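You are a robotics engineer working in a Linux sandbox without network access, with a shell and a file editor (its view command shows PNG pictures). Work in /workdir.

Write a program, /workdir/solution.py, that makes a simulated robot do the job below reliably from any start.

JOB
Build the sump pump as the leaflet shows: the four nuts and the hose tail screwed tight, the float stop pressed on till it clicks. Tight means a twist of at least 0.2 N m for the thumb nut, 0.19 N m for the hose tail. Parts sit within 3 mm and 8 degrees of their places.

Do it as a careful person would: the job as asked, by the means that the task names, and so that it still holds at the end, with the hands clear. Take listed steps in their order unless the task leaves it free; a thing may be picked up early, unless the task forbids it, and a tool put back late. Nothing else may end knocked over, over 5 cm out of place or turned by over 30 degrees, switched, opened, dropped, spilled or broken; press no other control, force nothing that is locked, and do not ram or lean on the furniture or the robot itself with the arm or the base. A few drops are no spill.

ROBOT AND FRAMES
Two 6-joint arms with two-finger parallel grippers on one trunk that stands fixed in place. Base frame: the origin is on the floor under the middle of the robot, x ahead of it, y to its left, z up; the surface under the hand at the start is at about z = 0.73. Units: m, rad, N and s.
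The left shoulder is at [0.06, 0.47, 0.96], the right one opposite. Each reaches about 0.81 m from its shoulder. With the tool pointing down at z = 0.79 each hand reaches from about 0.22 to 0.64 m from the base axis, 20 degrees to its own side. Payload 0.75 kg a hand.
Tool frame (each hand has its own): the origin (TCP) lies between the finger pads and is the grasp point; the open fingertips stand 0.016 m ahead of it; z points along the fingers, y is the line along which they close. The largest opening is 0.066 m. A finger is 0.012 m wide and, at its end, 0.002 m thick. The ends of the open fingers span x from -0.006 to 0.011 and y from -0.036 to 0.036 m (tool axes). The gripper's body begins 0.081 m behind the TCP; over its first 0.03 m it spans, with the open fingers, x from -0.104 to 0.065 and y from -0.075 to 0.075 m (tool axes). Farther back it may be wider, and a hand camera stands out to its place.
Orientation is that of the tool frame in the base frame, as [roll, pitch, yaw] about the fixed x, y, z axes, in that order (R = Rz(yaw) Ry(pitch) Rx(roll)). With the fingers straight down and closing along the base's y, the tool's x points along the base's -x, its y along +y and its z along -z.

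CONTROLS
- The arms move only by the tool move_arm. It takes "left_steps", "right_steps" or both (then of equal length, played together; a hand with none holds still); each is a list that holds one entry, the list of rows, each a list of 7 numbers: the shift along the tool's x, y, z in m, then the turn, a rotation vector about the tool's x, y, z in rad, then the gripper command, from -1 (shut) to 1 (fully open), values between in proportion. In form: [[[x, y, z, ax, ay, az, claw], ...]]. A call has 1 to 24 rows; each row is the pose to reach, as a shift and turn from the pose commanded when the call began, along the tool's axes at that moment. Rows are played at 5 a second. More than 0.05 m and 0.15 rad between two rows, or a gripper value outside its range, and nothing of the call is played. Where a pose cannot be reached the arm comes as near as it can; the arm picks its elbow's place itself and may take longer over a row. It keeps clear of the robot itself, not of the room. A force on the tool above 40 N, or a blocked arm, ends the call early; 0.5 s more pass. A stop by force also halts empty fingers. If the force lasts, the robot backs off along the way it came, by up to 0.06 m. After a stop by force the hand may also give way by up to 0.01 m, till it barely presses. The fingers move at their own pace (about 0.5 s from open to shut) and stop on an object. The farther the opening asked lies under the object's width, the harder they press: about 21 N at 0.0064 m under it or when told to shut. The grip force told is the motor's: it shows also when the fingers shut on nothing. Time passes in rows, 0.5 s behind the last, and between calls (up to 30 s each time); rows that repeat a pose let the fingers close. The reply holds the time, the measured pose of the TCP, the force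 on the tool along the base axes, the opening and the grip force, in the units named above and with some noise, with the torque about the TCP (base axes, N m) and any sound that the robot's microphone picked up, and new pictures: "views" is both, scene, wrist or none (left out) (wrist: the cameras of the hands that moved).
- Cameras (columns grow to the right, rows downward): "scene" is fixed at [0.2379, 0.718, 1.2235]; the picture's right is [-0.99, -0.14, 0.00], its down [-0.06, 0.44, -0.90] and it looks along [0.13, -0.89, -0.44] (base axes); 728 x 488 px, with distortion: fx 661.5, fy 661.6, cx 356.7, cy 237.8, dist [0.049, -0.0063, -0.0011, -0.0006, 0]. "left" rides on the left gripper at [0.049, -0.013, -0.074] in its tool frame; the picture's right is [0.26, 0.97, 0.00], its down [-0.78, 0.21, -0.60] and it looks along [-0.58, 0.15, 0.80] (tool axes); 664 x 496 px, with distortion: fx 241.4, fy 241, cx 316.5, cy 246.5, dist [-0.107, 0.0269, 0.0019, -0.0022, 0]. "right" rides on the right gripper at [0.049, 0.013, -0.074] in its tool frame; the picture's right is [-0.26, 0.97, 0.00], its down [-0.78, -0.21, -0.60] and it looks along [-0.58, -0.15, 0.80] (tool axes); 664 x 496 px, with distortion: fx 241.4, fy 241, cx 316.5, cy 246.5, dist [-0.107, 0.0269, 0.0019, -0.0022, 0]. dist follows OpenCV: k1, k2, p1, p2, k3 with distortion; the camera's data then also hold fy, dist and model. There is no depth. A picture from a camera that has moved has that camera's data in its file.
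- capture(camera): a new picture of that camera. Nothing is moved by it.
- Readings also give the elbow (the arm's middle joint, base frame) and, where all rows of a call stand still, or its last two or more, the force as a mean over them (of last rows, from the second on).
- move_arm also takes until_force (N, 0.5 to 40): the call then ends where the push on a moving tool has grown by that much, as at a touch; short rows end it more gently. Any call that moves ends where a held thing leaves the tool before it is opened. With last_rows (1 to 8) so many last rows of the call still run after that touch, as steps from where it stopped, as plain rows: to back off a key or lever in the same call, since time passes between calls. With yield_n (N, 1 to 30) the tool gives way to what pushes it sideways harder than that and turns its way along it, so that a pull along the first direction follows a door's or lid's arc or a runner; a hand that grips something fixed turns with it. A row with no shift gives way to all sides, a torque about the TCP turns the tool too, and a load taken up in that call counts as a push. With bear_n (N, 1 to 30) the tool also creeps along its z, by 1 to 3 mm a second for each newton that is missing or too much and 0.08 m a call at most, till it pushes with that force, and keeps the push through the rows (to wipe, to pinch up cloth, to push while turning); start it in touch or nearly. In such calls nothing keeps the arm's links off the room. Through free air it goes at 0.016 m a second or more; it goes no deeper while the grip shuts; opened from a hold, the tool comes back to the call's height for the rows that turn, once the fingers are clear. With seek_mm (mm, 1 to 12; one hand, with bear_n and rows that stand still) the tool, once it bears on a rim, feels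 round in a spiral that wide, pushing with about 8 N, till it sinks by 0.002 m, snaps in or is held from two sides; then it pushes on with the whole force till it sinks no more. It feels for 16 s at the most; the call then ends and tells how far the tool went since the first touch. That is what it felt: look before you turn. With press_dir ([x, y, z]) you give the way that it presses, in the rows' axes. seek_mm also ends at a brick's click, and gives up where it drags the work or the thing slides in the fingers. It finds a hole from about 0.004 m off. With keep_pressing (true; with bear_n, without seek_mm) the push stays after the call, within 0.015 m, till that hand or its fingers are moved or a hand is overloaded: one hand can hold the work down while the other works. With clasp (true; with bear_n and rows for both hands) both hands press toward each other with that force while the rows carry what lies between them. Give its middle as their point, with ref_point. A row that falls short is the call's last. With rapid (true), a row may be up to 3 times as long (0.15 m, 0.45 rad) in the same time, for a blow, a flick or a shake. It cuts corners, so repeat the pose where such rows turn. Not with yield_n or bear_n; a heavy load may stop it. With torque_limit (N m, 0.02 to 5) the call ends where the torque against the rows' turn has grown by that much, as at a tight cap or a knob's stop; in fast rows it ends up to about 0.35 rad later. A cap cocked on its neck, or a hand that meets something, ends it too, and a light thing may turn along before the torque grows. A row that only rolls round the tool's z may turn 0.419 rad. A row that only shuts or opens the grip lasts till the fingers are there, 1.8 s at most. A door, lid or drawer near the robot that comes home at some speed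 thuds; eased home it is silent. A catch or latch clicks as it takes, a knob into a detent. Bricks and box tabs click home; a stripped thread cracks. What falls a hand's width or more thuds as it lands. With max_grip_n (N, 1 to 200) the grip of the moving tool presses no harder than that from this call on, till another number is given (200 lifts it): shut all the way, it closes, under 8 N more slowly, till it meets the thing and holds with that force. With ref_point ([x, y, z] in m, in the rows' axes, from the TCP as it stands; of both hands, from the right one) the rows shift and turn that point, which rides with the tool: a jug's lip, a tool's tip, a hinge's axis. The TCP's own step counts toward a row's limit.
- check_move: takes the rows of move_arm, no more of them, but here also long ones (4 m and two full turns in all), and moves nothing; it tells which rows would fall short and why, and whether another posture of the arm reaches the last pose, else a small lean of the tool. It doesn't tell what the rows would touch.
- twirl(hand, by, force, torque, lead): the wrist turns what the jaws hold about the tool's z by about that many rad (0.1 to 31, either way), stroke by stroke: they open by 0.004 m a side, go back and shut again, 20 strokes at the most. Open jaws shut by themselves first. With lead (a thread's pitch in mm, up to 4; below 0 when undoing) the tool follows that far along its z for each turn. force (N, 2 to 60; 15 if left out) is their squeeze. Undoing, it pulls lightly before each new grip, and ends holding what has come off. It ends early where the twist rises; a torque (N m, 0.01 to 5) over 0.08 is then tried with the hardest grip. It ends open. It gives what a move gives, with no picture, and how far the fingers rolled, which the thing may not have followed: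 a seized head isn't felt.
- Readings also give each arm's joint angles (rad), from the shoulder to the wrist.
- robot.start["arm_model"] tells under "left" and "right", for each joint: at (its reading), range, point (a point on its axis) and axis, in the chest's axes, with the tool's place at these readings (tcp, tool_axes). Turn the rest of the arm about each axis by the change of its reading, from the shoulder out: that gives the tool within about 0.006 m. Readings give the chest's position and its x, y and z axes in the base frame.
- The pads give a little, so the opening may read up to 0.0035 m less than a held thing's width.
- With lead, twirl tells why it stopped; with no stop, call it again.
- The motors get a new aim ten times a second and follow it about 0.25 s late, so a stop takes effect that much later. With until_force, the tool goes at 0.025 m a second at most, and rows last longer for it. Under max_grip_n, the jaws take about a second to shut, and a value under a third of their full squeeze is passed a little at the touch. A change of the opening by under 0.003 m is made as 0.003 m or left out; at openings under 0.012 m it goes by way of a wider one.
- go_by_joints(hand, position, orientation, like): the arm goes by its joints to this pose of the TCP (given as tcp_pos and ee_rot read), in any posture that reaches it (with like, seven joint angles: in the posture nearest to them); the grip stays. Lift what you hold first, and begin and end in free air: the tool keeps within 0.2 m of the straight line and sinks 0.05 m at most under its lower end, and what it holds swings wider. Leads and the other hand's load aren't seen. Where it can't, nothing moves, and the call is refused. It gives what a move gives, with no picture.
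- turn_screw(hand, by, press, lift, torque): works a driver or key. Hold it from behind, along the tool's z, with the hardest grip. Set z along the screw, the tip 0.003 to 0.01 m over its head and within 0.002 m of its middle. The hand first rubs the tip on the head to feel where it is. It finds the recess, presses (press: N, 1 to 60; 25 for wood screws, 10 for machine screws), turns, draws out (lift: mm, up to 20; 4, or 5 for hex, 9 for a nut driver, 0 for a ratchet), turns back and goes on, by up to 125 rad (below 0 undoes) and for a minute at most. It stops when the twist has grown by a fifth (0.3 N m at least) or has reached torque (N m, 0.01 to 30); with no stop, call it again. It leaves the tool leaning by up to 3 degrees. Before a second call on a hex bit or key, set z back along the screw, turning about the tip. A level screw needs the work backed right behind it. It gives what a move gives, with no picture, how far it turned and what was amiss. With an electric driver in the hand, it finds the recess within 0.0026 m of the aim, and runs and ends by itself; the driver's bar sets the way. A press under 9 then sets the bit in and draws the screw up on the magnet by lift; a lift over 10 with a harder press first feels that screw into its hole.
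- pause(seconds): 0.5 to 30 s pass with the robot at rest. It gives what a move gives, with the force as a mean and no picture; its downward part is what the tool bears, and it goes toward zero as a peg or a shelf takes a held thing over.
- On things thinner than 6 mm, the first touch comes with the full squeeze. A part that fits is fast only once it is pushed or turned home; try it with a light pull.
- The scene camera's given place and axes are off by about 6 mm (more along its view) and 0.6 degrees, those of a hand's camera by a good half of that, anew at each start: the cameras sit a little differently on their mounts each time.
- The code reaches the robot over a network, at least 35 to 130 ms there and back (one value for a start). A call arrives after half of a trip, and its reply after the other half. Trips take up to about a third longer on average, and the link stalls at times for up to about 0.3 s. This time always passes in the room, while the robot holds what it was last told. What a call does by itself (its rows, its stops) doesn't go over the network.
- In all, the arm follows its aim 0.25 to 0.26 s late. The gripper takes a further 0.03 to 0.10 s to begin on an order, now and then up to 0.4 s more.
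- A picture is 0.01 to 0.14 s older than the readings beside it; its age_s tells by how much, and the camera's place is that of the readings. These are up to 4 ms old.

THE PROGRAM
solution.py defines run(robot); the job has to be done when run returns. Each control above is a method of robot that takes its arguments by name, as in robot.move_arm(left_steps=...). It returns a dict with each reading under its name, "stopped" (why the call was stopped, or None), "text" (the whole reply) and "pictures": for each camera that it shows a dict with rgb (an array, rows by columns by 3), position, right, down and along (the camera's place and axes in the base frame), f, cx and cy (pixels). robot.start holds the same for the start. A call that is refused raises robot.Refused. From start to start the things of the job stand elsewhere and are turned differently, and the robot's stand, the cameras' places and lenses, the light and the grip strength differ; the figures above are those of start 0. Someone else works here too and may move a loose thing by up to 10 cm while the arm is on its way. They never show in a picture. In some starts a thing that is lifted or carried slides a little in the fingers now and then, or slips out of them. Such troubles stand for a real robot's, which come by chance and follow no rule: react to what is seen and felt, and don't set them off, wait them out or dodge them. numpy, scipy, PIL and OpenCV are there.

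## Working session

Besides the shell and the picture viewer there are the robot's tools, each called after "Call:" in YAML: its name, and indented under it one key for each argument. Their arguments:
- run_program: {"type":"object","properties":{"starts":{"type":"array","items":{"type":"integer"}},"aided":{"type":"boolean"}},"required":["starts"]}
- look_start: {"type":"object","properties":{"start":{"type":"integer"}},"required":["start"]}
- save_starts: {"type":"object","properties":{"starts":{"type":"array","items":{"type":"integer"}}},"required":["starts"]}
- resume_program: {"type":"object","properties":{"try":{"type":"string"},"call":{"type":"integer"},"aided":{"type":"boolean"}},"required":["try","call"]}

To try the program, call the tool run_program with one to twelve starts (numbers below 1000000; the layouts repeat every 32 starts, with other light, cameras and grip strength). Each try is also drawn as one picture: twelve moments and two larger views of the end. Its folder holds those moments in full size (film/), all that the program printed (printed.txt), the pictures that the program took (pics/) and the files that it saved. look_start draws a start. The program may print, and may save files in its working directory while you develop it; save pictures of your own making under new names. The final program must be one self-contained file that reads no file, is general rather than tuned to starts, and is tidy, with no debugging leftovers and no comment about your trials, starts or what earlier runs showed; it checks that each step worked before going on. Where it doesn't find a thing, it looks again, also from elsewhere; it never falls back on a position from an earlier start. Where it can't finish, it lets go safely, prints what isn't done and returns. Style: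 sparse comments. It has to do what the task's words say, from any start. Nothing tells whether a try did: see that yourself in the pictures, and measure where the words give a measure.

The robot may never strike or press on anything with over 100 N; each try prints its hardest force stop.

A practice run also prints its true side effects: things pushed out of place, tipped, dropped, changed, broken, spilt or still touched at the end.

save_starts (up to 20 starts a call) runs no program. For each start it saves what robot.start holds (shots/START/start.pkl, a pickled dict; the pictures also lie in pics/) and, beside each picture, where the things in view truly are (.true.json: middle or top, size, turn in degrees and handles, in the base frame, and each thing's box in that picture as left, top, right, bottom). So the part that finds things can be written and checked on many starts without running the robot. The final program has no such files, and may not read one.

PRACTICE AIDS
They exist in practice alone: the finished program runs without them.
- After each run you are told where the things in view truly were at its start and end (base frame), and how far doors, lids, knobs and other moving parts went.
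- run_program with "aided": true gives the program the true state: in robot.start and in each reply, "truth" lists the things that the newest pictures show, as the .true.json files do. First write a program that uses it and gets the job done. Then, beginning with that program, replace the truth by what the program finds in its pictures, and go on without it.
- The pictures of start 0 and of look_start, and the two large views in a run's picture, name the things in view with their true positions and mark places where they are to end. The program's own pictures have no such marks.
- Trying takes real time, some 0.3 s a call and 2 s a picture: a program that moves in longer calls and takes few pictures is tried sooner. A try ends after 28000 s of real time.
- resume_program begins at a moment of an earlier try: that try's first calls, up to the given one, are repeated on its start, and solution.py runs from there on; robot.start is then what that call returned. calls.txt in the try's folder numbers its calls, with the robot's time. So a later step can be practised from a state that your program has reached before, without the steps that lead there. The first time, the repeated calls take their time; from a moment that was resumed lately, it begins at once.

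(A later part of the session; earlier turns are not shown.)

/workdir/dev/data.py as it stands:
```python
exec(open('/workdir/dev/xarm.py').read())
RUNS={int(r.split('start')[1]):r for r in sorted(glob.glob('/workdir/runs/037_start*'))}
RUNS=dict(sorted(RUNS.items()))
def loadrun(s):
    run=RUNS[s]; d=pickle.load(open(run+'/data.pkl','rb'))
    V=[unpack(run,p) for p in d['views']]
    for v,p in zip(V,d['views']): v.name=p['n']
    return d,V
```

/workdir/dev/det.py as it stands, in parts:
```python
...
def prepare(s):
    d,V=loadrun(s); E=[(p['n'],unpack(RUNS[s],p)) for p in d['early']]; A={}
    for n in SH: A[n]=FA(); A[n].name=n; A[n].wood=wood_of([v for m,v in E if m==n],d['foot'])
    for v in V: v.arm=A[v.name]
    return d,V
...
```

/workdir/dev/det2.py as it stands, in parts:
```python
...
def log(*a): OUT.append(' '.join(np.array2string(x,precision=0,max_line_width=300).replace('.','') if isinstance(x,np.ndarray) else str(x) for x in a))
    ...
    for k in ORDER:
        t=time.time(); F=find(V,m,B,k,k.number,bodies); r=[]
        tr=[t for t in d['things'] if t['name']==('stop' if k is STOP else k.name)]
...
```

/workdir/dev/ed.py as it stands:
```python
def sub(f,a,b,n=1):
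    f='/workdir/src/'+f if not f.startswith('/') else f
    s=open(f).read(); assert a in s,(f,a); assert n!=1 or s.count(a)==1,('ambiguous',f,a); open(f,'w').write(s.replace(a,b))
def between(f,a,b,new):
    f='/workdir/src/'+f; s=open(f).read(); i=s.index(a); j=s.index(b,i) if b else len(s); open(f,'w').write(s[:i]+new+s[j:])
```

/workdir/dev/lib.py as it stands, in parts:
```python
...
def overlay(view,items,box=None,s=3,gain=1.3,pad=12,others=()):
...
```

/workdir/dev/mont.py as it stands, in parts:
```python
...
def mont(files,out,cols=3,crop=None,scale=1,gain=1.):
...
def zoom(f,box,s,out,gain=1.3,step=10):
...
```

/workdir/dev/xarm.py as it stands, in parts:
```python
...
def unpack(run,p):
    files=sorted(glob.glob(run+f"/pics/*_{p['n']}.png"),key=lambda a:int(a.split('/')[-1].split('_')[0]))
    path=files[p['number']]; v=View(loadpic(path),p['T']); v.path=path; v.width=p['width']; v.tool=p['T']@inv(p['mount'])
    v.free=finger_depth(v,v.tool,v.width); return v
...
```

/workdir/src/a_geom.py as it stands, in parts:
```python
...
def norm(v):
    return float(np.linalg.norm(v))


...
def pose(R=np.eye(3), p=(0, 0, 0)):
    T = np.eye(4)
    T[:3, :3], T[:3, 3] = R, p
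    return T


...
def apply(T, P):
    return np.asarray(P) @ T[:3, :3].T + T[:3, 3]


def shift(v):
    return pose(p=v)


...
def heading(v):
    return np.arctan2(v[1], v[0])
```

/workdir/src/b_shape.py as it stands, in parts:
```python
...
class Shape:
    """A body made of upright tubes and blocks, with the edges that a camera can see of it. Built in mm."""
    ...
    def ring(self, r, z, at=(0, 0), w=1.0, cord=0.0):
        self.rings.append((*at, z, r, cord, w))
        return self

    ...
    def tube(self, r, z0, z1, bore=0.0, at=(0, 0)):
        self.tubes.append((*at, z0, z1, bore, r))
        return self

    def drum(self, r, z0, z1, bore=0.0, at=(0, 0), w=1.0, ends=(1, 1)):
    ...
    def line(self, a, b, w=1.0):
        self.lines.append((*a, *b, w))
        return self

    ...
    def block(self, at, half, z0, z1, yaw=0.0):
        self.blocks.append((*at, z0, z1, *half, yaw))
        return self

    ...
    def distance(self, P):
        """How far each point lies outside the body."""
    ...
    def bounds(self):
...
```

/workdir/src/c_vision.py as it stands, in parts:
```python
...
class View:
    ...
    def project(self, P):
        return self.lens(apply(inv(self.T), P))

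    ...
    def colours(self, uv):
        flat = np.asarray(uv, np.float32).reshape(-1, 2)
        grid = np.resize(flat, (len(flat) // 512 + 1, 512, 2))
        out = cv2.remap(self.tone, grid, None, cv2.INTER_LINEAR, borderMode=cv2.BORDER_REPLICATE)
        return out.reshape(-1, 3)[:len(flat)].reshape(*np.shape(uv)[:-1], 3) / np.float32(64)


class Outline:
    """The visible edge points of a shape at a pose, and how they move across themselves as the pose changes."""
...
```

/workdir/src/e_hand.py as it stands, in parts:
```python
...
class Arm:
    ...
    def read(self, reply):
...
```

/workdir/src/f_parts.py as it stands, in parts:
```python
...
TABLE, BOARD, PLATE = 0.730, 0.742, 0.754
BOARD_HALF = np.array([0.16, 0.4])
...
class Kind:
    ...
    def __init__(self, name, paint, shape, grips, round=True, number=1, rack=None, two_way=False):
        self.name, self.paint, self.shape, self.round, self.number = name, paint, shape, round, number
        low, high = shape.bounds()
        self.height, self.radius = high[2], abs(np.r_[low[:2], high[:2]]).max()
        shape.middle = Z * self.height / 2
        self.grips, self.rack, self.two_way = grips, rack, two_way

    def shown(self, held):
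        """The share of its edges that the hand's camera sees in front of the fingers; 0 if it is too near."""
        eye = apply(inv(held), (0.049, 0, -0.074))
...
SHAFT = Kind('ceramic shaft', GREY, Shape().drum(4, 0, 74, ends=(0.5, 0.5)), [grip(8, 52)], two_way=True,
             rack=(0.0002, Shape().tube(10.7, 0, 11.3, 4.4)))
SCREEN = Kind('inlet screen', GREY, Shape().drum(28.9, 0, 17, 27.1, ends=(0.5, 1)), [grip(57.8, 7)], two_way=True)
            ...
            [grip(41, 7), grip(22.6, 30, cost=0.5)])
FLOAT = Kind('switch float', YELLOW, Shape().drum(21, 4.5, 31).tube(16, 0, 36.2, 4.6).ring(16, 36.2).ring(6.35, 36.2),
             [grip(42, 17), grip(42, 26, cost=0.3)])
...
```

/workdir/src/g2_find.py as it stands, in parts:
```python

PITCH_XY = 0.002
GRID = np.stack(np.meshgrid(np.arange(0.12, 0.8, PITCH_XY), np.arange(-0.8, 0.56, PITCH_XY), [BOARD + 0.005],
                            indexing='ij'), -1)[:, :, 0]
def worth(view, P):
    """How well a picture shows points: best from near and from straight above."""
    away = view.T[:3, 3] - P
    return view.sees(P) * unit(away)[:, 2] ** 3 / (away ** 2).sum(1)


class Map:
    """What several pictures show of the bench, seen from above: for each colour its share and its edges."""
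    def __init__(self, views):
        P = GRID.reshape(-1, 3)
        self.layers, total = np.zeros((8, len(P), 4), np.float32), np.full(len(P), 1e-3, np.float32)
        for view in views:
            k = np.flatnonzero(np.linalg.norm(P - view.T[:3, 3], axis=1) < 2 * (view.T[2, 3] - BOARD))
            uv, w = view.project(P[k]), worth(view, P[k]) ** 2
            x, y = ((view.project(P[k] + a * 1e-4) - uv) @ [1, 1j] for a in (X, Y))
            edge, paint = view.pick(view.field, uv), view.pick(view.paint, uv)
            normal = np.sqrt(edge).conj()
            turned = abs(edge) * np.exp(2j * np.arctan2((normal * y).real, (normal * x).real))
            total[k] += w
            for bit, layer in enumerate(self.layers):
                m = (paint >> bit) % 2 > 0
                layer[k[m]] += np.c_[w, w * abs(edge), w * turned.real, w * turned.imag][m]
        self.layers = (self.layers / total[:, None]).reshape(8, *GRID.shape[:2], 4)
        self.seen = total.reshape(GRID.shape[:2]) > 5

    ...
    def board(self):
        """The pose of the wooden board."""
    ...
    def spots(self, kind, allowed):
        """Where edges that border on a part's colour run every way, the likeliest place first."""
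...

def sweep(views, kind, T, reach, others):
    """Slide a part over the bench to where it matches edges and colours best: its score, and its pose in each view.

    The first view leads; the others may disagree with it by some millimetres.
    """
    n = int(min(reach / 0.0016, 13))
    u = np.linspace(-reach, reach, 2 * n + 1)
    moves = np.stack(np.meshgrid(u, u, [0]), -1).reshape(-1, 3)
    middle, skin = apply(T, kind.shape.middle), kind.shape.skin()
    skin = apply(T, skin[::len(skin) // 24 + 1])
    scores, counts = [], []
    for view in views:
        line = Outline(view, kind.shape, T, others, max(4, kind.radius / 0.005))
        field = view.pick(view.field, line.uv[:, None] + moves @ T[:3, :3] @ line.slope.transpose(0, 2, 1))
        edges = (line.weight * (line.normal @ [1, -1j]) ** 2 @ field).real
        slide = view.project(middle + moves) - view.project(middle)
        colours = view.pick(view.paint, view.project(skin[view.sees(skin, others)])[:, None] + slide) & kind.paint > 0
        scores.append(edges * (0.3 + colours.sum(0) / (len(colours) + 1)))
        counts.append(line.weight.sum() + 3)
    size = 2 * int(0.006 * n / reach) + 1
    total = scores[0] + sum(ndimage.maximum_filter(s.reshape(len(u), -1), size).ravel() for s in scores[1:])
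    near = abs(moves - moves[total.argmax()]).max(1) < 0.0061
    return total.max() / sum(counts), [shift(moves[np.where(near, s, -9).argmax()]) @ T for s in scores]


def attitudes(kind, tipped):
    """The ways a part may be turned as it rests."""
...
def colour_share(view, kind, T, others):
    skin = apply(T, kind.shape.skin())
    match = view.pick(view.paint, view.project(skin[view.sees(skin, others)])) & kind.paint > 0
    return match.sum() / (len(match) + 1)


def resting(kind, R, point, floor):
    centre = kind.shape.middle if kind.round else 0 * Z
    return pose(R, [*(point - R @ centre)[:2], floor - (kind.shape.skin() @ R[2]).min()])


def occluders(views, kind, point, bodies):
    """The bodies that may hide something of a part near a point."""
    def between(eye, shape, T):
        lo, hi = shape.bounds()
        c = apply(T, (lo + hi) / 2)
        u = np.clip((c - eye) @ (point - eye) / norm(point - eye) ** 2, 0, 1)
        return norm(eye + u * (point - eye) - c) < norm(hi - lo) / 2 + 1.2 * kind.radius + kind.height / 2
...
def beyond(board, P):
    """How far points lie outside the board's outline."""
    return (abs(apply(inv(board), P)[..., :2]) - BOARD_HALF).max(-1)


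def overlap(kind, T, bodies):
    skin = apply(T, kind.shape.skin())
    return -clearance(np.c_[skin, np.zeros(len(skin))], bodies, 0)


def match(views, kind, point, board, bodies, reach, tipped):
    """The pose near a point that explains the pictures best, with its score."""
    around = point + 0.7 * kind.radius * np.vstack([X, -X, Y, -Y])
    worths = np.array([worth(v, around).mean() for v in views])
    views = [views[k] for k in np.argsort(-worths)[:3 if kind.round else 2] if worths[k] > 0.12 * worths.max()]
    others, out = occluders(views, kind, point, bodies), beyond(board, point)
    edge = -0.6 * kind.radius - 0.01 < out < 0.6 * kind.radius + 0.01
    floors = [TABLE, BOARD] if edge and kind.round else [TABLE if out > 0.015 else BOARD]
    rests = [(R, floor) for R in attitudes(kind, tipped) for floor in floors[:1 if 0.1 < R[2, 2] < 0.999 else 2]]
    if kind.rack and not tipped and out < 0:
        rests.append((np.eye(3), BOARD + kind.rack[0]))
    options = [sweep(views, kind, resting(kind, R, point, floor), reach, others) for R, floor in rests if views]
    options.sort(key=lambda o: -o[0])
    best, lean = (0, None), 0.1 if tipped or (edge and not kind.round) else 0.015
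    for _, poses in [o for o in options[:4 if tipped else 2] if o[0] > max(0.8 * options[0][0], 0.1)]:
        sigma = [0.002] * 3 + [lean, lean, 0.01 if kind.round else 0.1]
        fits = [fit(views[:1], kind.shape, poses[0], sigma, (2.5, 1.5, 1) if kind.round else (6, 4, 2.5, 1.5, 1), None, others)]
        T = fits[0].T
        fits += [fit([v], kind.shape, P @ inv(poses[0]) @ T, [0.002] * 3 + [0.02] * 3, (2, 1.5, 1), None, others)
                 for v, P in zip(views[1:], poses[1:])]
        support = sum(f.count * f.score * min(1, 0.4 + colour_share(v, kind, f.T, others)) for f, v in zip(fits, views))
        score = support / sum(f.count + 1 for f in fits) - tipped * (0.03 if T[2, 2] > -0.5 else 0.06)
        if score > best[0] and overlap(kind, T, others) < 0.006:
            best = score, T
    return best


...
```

```bash
cd /workdir; export OMP_NUM_THREADS=1 OPENBLAS_NUM_THREADS=1; for s in 1 15 23 24 27; do echo == $s; grep -v spot /tmp/det$s.txt | grep -E "casing [0-9]|screen|washer|bush|shaft"; done; python3 -c "
import sys; sys.path.insert(0,'dev')
from mont import mont
from PIL import Image
import numpy as np
mont([np.array(Image.open(f'/tmp/det{s}.png')) for s in (1,15,23,24,27,18)],'/tmp/m.png',2)"
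```

```text
== 1
pump casing 0.9s 79:[-7, -3, -2] 0/0
inlet screen 0.3s 68:[-9, -2, -1] 0/0
stud washer 0.4s 81:[-8, 2, -8] 0/0 81:[-11, -1, -8] 0/0 80:[-8, 4, -8] 0/0 80:[-9, -3, 0] 0/0
thrust bush 0.2s 69:[-10, 2, -1] 0/0
ceramic shaft 1.6s 41:[-290, -21, -45] 89/0
== 15
pump casing 0.9s 70:[24, -50, 0] 1/0
inlet screen 2.7s 61:[1, -5, 0] 0/0
stud washer 0.4s 80:[2, -4, 0] 0/0 79:[2, -4, 0] 0/0 78:[2, -4, 0] 0/0 76:[2, -4, 0] 0/0
thrust bush 0.8s 57:[2, -5, 0] 0/0
ceramic shaft 1.8s 44:[-277, -324, -49] 95/0
== 23
pump casing 1.0s 77:[27, -39, 0] 1/0
inlet screen 2.6s 
stud washer 0.5s 81:[-4, 0, 0] 0/0 80:[-5, 0, 0] 0/0 79:[-5, 1, 0] 0/0 79:[-5, 0, 0] 0/0
thrust bush 0.8s 57:[-5, 0, 0] 0/0
ceramic shaft 1.6s 47:[-282, -322, -45] 90/0
== 24
pump casing 1.0s 72:[-2, -5, -1] 0/0
inlet screen 2.6s 
stud washer 0.4s 78:[-4, -1, 0] 0/0 78:[-3, -3, 0] 0/0 76:[-1, -5, -8] 0/0 74:[-4, -1, 0] 0/0
thrust bush 1.1s 
ceramic shaft 0.2s 65:[-5, -4, 0] 0/0
== 27
pump casing 1.2s 77:[2, 44, 1] 0/0
inlet screen 2.9s 51:[-297, -196, 21] 85/0
stud washer 0.6s 81:[-2, -3, 0] 0/0 81:[-3, -4, 0] 0/0 80:[-2, -4, 0] 0/0 80:[-2, -5, 0] 0/0
thrust bush 0.2s 67:[-5, -4, -1] 0/0
ceramic shaft 1.3s 49:[-283, -118, -45] 90/0
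```

View /tmp/m.png

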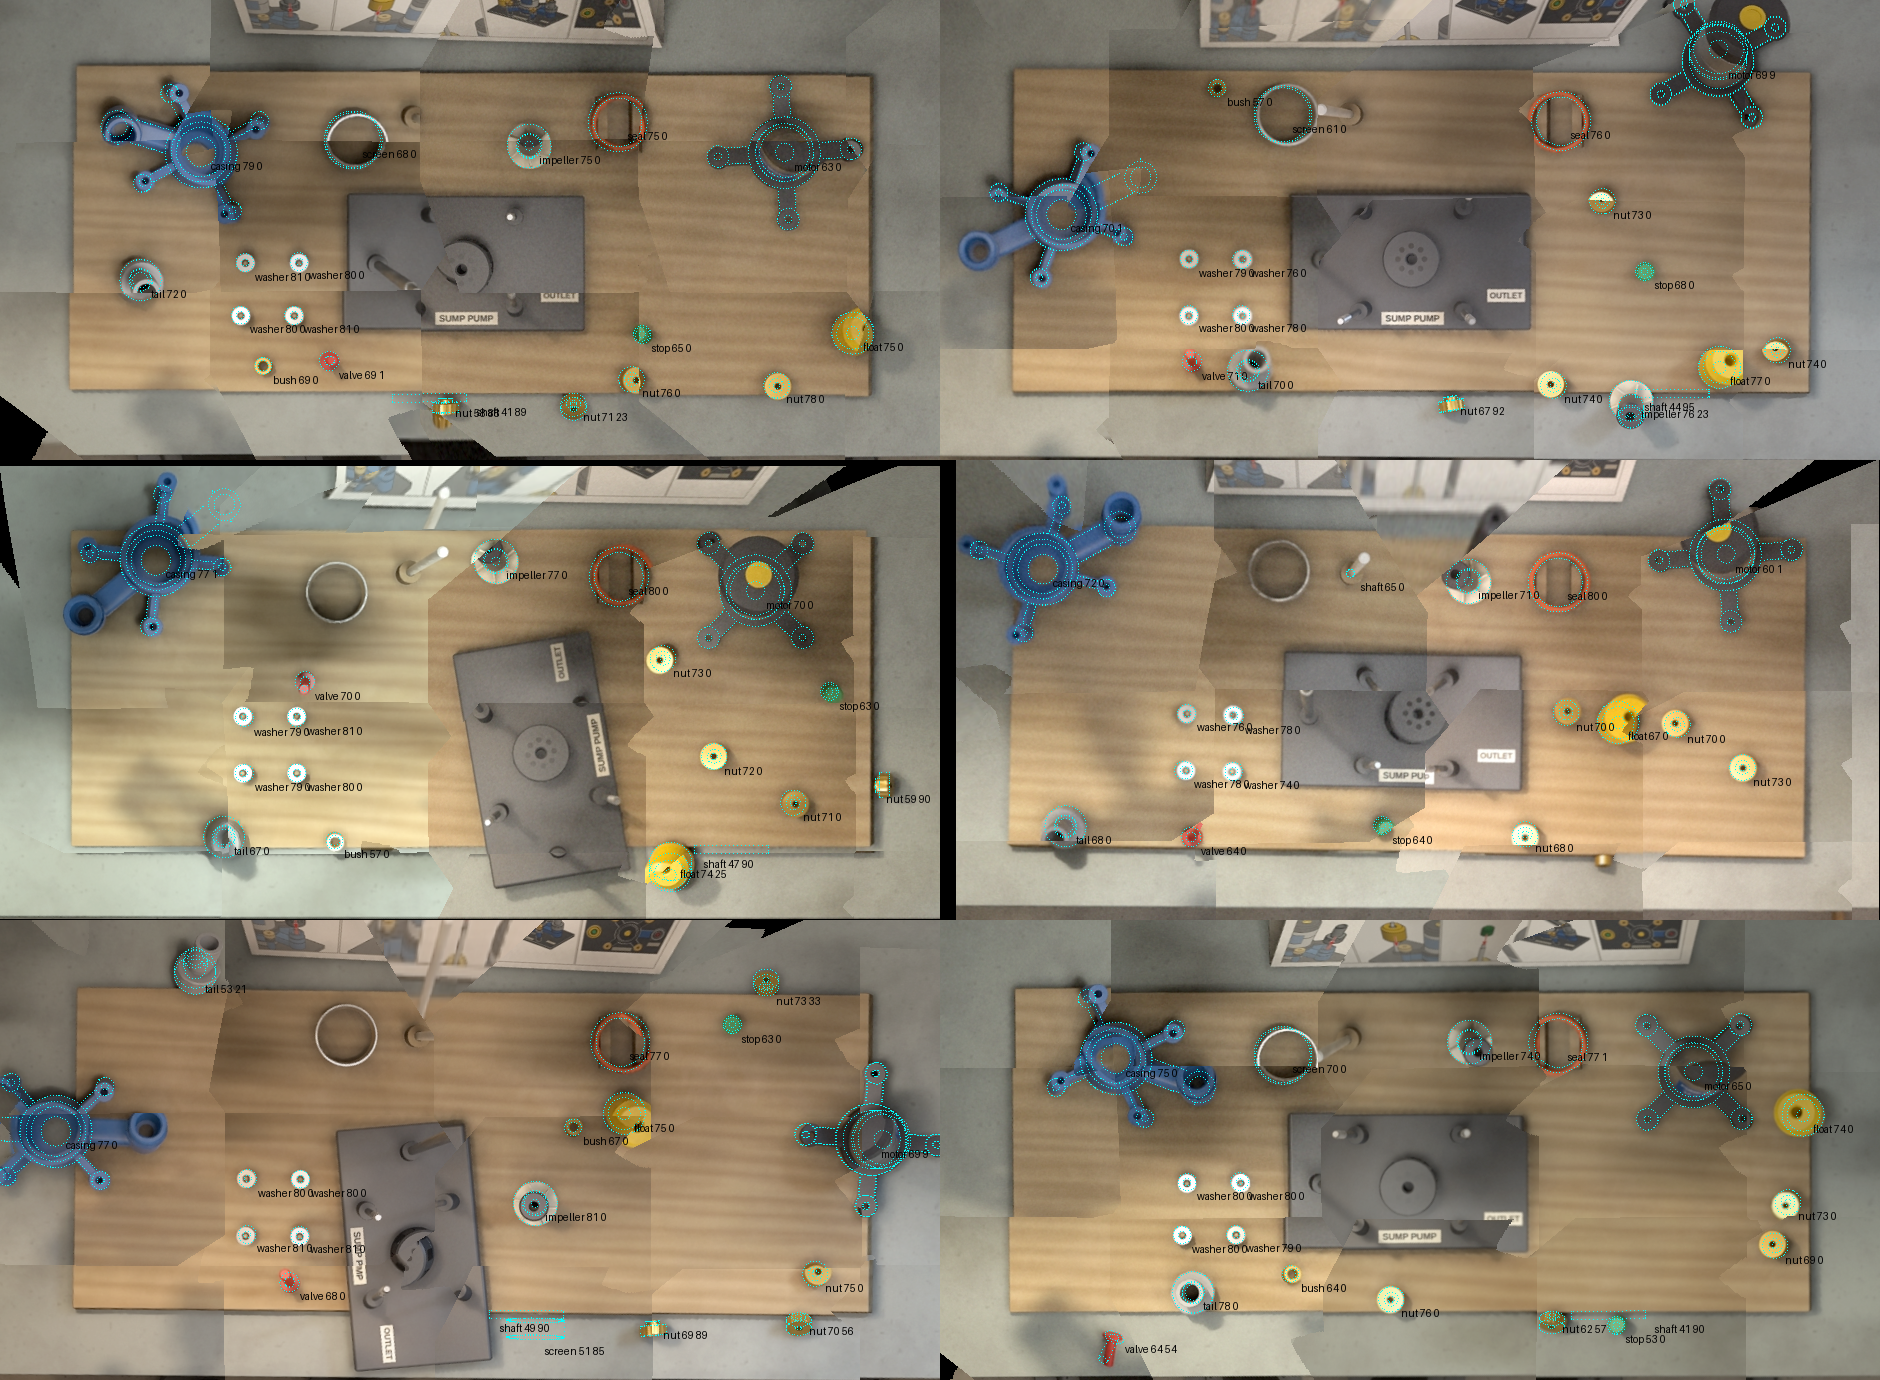

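```bash
cd /workdir; export OMP_NUM_THREADS=1 OPENBLAS_NUM_THREADS=1; grep -B14 "^thrust bush" /tmp/det24.txt | tail -14; cat > /tmp/t.py <<'E'
__name__='x'; exec(open('/workdir/dev/det.py').read())
ims=[]
for s,k in ((27,CASING),(23,CASING),(24,BUSH),(18,VALVE),(8,BUSH),(5,STOP),(5,FLOAT)):
    d,V=prepare(s); t=[t for t in d['things'] if t['name']==k.name]; t=t[0] if t else dict(centre=[.395,-.535,.75],yaw=0,size=[0,0,.016],tilt=0)
    p=np.array(t['centre']); w=[worth(v,p[None])[0] for v in V]; vs=[V[i] for i in np.argsort(w)[::-1][:3]]
    if k is CASING:
        R=rot(Z*t['yaw']*DEG); p=p-R@[.025,0,.022]
        for a in (0,180):
            sc,P=sweep(vs[:2],k,pose(R@rot(Z*a*DEG),p),.03,[]); print(s,a,sc)
            if a==0 or s==27: ims+=[overlay(v,[(k.shape,T)],s=300) for v,T in zip(vs,P)]
    else:
        for v in vs[:2]:
            u=v.project(p).astype(int); ims.append(np.array(zoom(v.rgb,(u[0]-30,u[1]-30,u[0]+30,u[1]+30),5,None,step=1000)))
mont(ims,'/tmp/m.png',4)
E
python3 /tmp/t.py
```

```text
stud washer 0.4s 78:[-4, -1, 0] 0/0 78:[-3, -3, 0] 0/0 76:[-1, -5, -8] 0/0 74:[-4, -1, 0] 0/0
    spot 0 False [375 372] 0.68
    spot 0 True [375 372] 0.33
hose tail 0.8s 68:?0
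    spot 0 False [ 345 -164] 0.34
    spot 1 False [ 458 -199] 0
    spot 2 False [ 454 -172] 0
    spot 3 False [ 500 -203] 0.17
    spot 4 False [ 471 -147] 0
    spot 0 True [ 345 -164] 0.36
    spot 1 True [ 458 -199] 0
    spot 2 True [ 454 -172] 0
    spot 3 True [ 500 -203] 0
thrust bush 1.1s 
27 0 0.5085848665313013
27 180 0.49890381166364145
23 0 0.5276592839766259
23 180 0.5393842054688562
```

View /tmp/m.png

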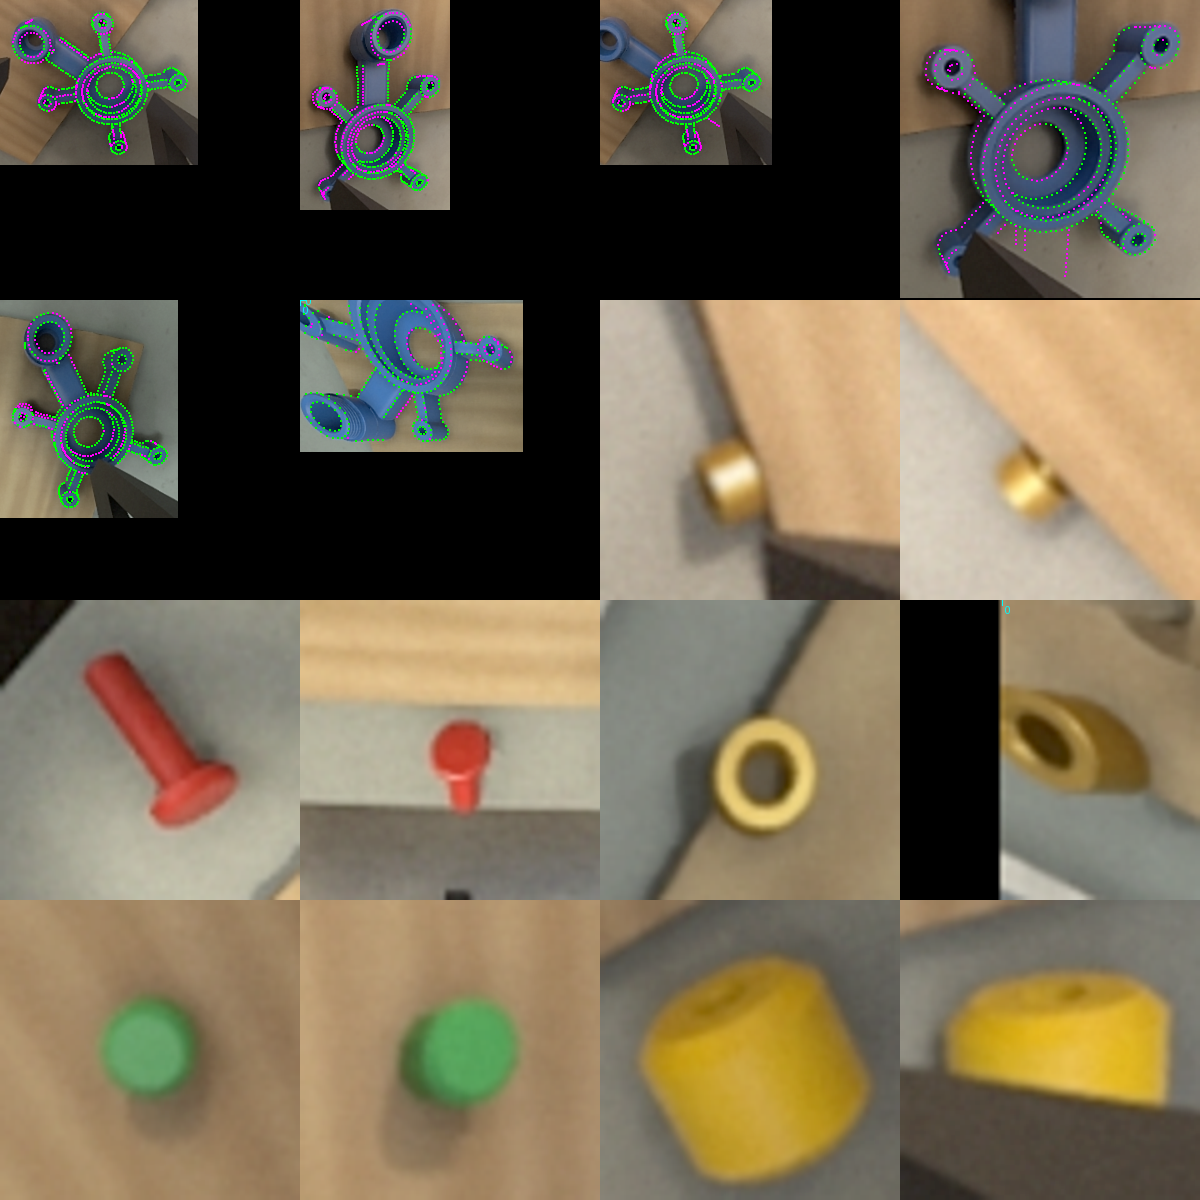

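```bash
cd /workdir; export OMP_NUM_THREADS=1 OPENBLAS_NUM_THREADS=1; python3 - <<'E'
exec(open('/workdir/dev/ed.py').read())
f='g2_find.py'
sub(f,"def sweep(views, kind, T, reach, others):","def sweep(views, kind, shape, T, reach, others):")
sub(f,"line = Outline(view, kind.shape, T, others, max","line = Outline(view, shape, T, others, max")
sub(f,"""    scores, counts = [], []
""","""    scores = []
""")
sub(f,"""        scores.append(edges * (0.3 + colours.sum(0) / (len(colours) + 1)))
        counts.append(line.weight.sum() + 3)
""","""        scores.append(edges * (0.3 + colours.sum(0) / (len(colours) + 1)) - 0.15 * line.weight.sum())
""")
sub(f,"return total.max() / sum(counts), [shift(moves[np.where(near, s, -9).argmax()]) @ T for s in scores]","return total.max(), [shift(moves[np.where(near, s, -np.inf).argmax()]) @ T for s in scores], shape")
between(f,'def match(',None,'''def best_views(views, point, radius, number):
    around = point + 0.7 * radius * np.vstack([X, -X, Y, -Y])
    worths = np.array([worth(v, around).mean() for v in views])
    return [views[k] for k in np.argsort(-worths)[:number] if worths[k] > 0.12 * worths.max()]


class Match:
    """A part's pose as found: score is the mean support of its edges, gain how much of the pictures it explains."""

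    def __init__(self, kind, T, score, gain, racked):
        self.T, self.score, self.gain, self.racked = T, score, gain, racked
        self.middle = apply(T, kind.shape.middle)


def match(views, kind, point, board, bodies, reach, tipped=False, racked=False):
    """The pose near a point that explains the pictures best, or None."""
    views, out = best_views(views, point, kind.radius, 3 if kind.round else 2), beyond(board, point)
    others = occluders(views, kind, point, bodies)
    edge = abs(out) < 0.6 * kind.radius + 0.01
    floors = [TABLE, BOARD] if edge and kind.round else [TABLE if out > 0.015 else BOARD]
    rests = [resting(kind, R, point, floor) for R in attitudes(kind, tipped)
             for floor in floors[:1 if 0.1 < R[2, 2] < 0.999 else 2]]
    if racked:
        rests = [resting(kind, np.eye(3), point, BOARD + kind.rack[0])]
    shape, screens = kind.racked if racked else kind.shape, others + [(SLAB, board)] * int(out > 0)
    options = sorted((sweep(views, kind, shape, T, reach, screens) for T in rests if views), key=lambda o: -o[0])
    best, lean = None, 0.1 if tipped or (edge and not kind.round) else 0.015
    for _, poses, _ in [o for o in options[:4 if tipped else 2] if o[0] > max(0.7 * options[0][0], 0)]:
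        sigma = [0.002] * 3 + [lean, lean, 0.01 if kind.round else 0.1]
        fits = [fit(views[:1], shape, poses[0], sigma, (2.5, 1.5, 1) if kind.round else (6, 4, 2.5, 1.5, 1), None, screens)]
        T = fits[0].T
        fits += [fit([v], shape, P @ inv(poses[0]) @ T, [0.002] * 3 + [0.02] * 3, (2, 1.5, 1), None, screens)
                 for v, P in zip(views[1:], poses[1:])]
        count = sum(f.count + 1 for f in fits)
        score = sum(f.count * f.score * min(1, 0.4 + colour_share(v, kind, f.T, screens))
                    for f, v in zip(fits, views)) / count
        gain = count * (score - 0.3 - tipped * (0.02 if T[2, 2] > -0.5 else 0.06))
        if score > 0.3 and (best is None or gain > best.gain) and overlap(kind, T, others) < 0.006:
            best = Match(kind, T, score, gain, racked)
    return best


def find(views, chart, board, kind, number, bodies, racked=False, margin=0.065):
    """Matches for parts of a kind that are not among the bodies, the best first; it stops at so many sure ones."""
    local = apply(inv(board), GRID)
    allowed = (beyond(board, GRID) < margin) & (local[..., 0] > -BOARD_HALF[0] - 0.062)
    allowed &= (local[..., 0] < BOARD_HALF[0] + 0.008) | (abs(local[..., 1]) > 0.25)
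    for shape, T in bodies:
        lo, hi = shape.bounds()
        near = np.linalg.norm(GRID - apply(T, (lo + hi) / 2), axis=-1) < norm(hi - lo) / 2 + 0.01
        for height in (0, 0.008):
            allowed[near] &= shape.distance(apply(inv(T), GRID[near] + Z * height)) > 0.005
    found, reach = [], max(0.008 + 0.25 * kind.radius + 0.15 * kind.height, 0.02 * (kind in (SHAFT, SCREEN)))

    def apart(point, matches):
        return all(norm((point - m.middle)[:2]) > max(kind.radius, 0.014) for m in matches)

    def sure():
        return [m for m in found if m.score > SURE]

    def attempt(point, tipped=False):
        new = match(views, kind, point, board, bodies, reach, tipped, racked)
        log('    spot', tipped, point[:2] * 1e3, new and (round(float(new.score), 2), int(new.gain)))  #D
        options = sorted(found + [new] * bool(new), key=lambda m: -m.gain)
        found.clear()
        for m in options:
            if apart(m.middle, found):
                found.append(m)

    def tile(point):
        near = best_views(views, point, kind.radius, 2)
        T = resting(kind, np.eye(3), point, BOARD + (kind.rack[0] if racked else 0))
        shape = kind.racked if racked else kind.shape
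        return sweep(near, kind, shape, T, reach, occluders(near, kind, point, bodies))[:2] if near else (0, [T])

    points = []
    for spot in chart.spots(kind, allowed)[:3 * number + 5]:
        eye = max(views, key=lambda v: worth(v, spot[None])[0]).T[:3, 3]
        points.append(spot + (eye - spot) * min(kind.height * 0.7, 0.05 if kind is SHAFT else 0.01) / (eye[2] - spot[2]))
        if len(sure()) < number and apart(points[-1], sure()):
            attempt(points[-1])
    if len(sure()) < number and kind in (SHAFT, SCREEN):
        tiles = GRID[::17, ::17][(allowed & chart.seen & (beyond(board, GRID) < 0.015))[::17, ::17]]
        for _, poses in sorted(map(tile, tiles), key=lambda t: -t[0])[:3]:
            attempt(poses[0][:3, 3])
    for rank, point in enumerate(points if kind.round and not racked else []):
        doubt = beyond(board, point) > -0.6 * kind.radius - 0.005 and not apart(point, found[:number])
        if doubt or (len(sure()) < number and apart(point, sure()) and rank < 2 * number + 2):
            attempt(point, tipped=True)
    return sorted(found, key=lambda m: -m.score)
''')
sub(f,"PITCH_XY = 0.002\n","SURE = 0.6\nSLAB = Shape().block((0, 0), BOARD_HALF / MM - 3, -12, -1)\nPITCH_XY = 0.002\n")
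sub('f_parts.py',"self.grips, self.rack, self.two_way = grips, rack, two_way","self.grips, self.rack, self.two_way = grips, rack, two_way\n        self.racked = rack and Shape().add(shape).add(rack[1])\n        if rack:\n            self.racked.middle = shape.middle")
sub('f_parts.py',"Shape().tube(10.7, 0, 11.3, 4.4)","Shape().drum(10.7, 0, 11.3, ends=(0.5, 0.5))")
sub('f_parts.py',"Shape().drum(21, 4.5, 31).tube(16, 0, 36.2, 4.6).ring(16, 36.2).ring(6.35, 36.2)","Shape().drum(21, 4.5, 31, ends=(0.7, 0.7)).tube(16, 0, 36.2, 4.6)\n             .ring(16, 36.2).ring(6.35, 36.2).ring(16, 0).ring(6.35, 0)")
s=open('dev/det2.py').read().replace("F=find(V,m,B,k,k.number,bodies);","F=[(x.score,x.T) for x in find(V,m,B,k,k.number,bodies,bool(k.rack))[:k.number]];"); open('dev/det2.py','w').write(s)
E
(python3 dev/det2.py 1 4 8 13 15 23 > /tmp/a.txt 2>&1 & python3 dev/det2.py 5 11 14 18 24 27 >/tmp/b.txt 2>&1; wait); cat /tmp/a.txt /tmp/b.txt; grep -h -E "^ceramic|^inlet" /tmp/det*.txt
```

```text
start 1 7s min (0.61, 'thumb nut') []
start 4 11s min (0.33, 'ceramic shaft') []
start 8 11s min (0.49, 'ceramic shaft') ['thrust bush tilt 83:[-4, -1, -9] 15/0']
start 13 9s min (0.62, 'inlet screen') []
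start 15 11s min (0.57, 'thrust bush') []
start 23 12s min (0.57, 'thrust bush') ['pump casing MISSED']
start 5 11s min (0.52, 'ceramic shaft') []
start 11 9s min (0.53, 'ceramic shaft') []
start 14 7s min (0.58, 'ceramic shaft') []
start 18 10s min (0.54, 'float stop') ['check valve tilt 67:[0, 6, 10] 54/99']
start 24 10s min (0.42, 'thrust bush') ['thrust bush tilt 42:[-5, -1, -1] 18/90']
start 27 13s min (0.54, 'ceramic shaft') []
inlet screen 0.3s 68:[-9, -2, -1] 0/0
ceramic shaft 1.4s 65:[-7, -3, 0] 0/0
inlet screen 1.6s 64:[0, -2, 0] 0/0
ceramic shaft 1.4s 53:[-1, -3, -1] 0/0
inlet screen 2.5s 62:[3, 0, -2] 19/18
ceramic shaft 0.3s 69:[6, 2, 0] 0/0
inlet screen 0.3s 62:[-5, -2, -1] 0/0
ceramic shaft 1.5s 58:[-4, -1, 0] 0/0
inlet screen 0.4s 61:[1, -5, 0] 0/0
ceramic shaft 1.7s 65:[2, -4, 0] 0/0
inlet screen 0.3s 70:[-3, -1, 1] 0/0
ceramic shaft 1.8s 62:[-4, 1, 0] 0/0
inlet screen 1.9s 70:[-5, 2, 0] 0/0
ceramic shaft 1.7s 67:[-5, 2, 0] 0/0
inlet screen 1.7s 61:[-4, -3, -1] 0/0
ceramic shaft 0.2s 62:[-6, -3, 0] 0/0
inlet screen 2.0s 71:[-3, -6, 3] 1/0
ceramic shaft 1.7s 54:[-4, -6, 1] 0/0
inlet screen 1.7s 66:[-4, -4, 0] 0/0
ceramic shaft 1.4s 33:[-4, -4, 0] 0/0
inlet screen 1.1s 66:[2, -3, 2] 0/0
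ceramic shaft 1.5s 52:[2, -6, 0] 0/0
inlet screen 1.9s 69:[-4, 1, 0] 0/0
ceramic shaft 1.6s 49:[-3, 2, 0] 0/0
```

```bash
cd /workdir; export OMP_NUM_THREADS=1 OPENBLAS_NUM_THREADS=1; sed -i 's/self.seen = total.reshape(GRID.shape\[:2\]) > 5/self.seen = total.reshape(GRID.shape[:2]) > 0.05/' src/g2_find.py; cat > /tmp/t.py <<'E'
__name__='x'; exec(open('/workdir/dev/det.py').read())
for s in RUNS:
    d,V=prepare(s); A={v.arm.name:v.arm for v in V}; E=[]
    for p in d['early']: v=unpack(RUNS[s],p); v.arm=A[p['n']]; E.append(v)
    B=Map(V).board(); B2=Map(E).board(); print(s,len(E),B[:2,3]*1e3,round(heading(B[:3,0])/DEG,1),(B2-B)[:2,3]*1e3,round(heading(B2[:3,0])/DEG,1),'foot',(d['foot']-B)[:2,3]*1e3)
E
python3 /tmp/t.py; grep -h -E "foot|calib" runs/037_start13/log.txt | cut -c1-200
```

```text
1 9 [424. -40.] -0.2 [-4.  6.] -0.2 foot [-32.04   2.55]
4 9 [476.  16.] -0.2 [0. 4.] -0.2 foot [-28.55   0.75]
5 7 [ 484. -182.] -0.2 [-4.  8.] -0.9 foot [-30.55  -1.68]
8 10 [430.  20.] 0.5 [-2.  4.] 0.5 foot [-76.86 -27.94]
11 9 [474. -40.] -0.2 [-2.  6.] -0.2 foot [-116.32   17.43]
13 6 [ 536. -178.] 0.5 [0. 6.] 0.5 foot [-23.46  24.04]
14 9 [ 502. -102.] 2.6 [-2.  4.] 2.6 foot [-27.12  -3.49]
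15 9 [482. -82.] -0.2 [-2.  4.] -0.2 foot [-27.89  -1.41]
18 9 [430. -80.] -0.2 [-2.  6.] 0.5 foot [-30.76   2.1 ]
23 8 [526. -32.] -0.2 [0. 8.] -0.2 foot [-64.87 -67.86]
24 10 [512.  26.] -0.9 [0. 6.] -0.2 foot [-26.57   3.17]
27 9 [478. -26.] -0.2 [-2.  0.] -0.2 foot [-99.79  58.97]
[1] foot right 0.70 176.20
[1] calib 1 [-3.5,-17.2,0.1,0.5,0.,6.] [0.,0.,-0.,-1.8,-1.6,0.,0.,0.,0.,0.,0.,0.] rms 0.13
[6] foot right 0.72 427.03
[6] calib 2 [1.,-0.1,0.1,0.7,1.,4.6] [-0.,-0.,0.1,-1.8,-1.8,-0.3,0.,0.,0.,0.,0.,0.] rms 0.17
[8] foot right 0.74 375.67
[8] calib 3 [0.7,-1.,0.1,0.4,0.7,-0.3] [0.,0.2,-0.3,-1.8,-1.6,-0.4,0.,0.,0.,0.,0.,0.] rms 0.38
[11] foot right 0.77 355.70
[11] calib 4 [0.1,0.3,0.2,0.5,1.1,-1.] [-0.,0.2,-0.3,-1.8,-1.7,-0.3,0.,0.,0.,0.,0.,0.] rms 0.37
[12] foot left 0.20 304.83
[15] foot left 0.75 247.70
[15] calib 5 [5.6,5.5,0.2,-0.5,0.9,15.2] [0.8,0.1,-0.2,-1.8,-1.7,-0.4,0.7,0.1,-0.,-1.3,-0.1,1.4] rms 0.41
[15] calibrated 34.65 2.84 25.90
```

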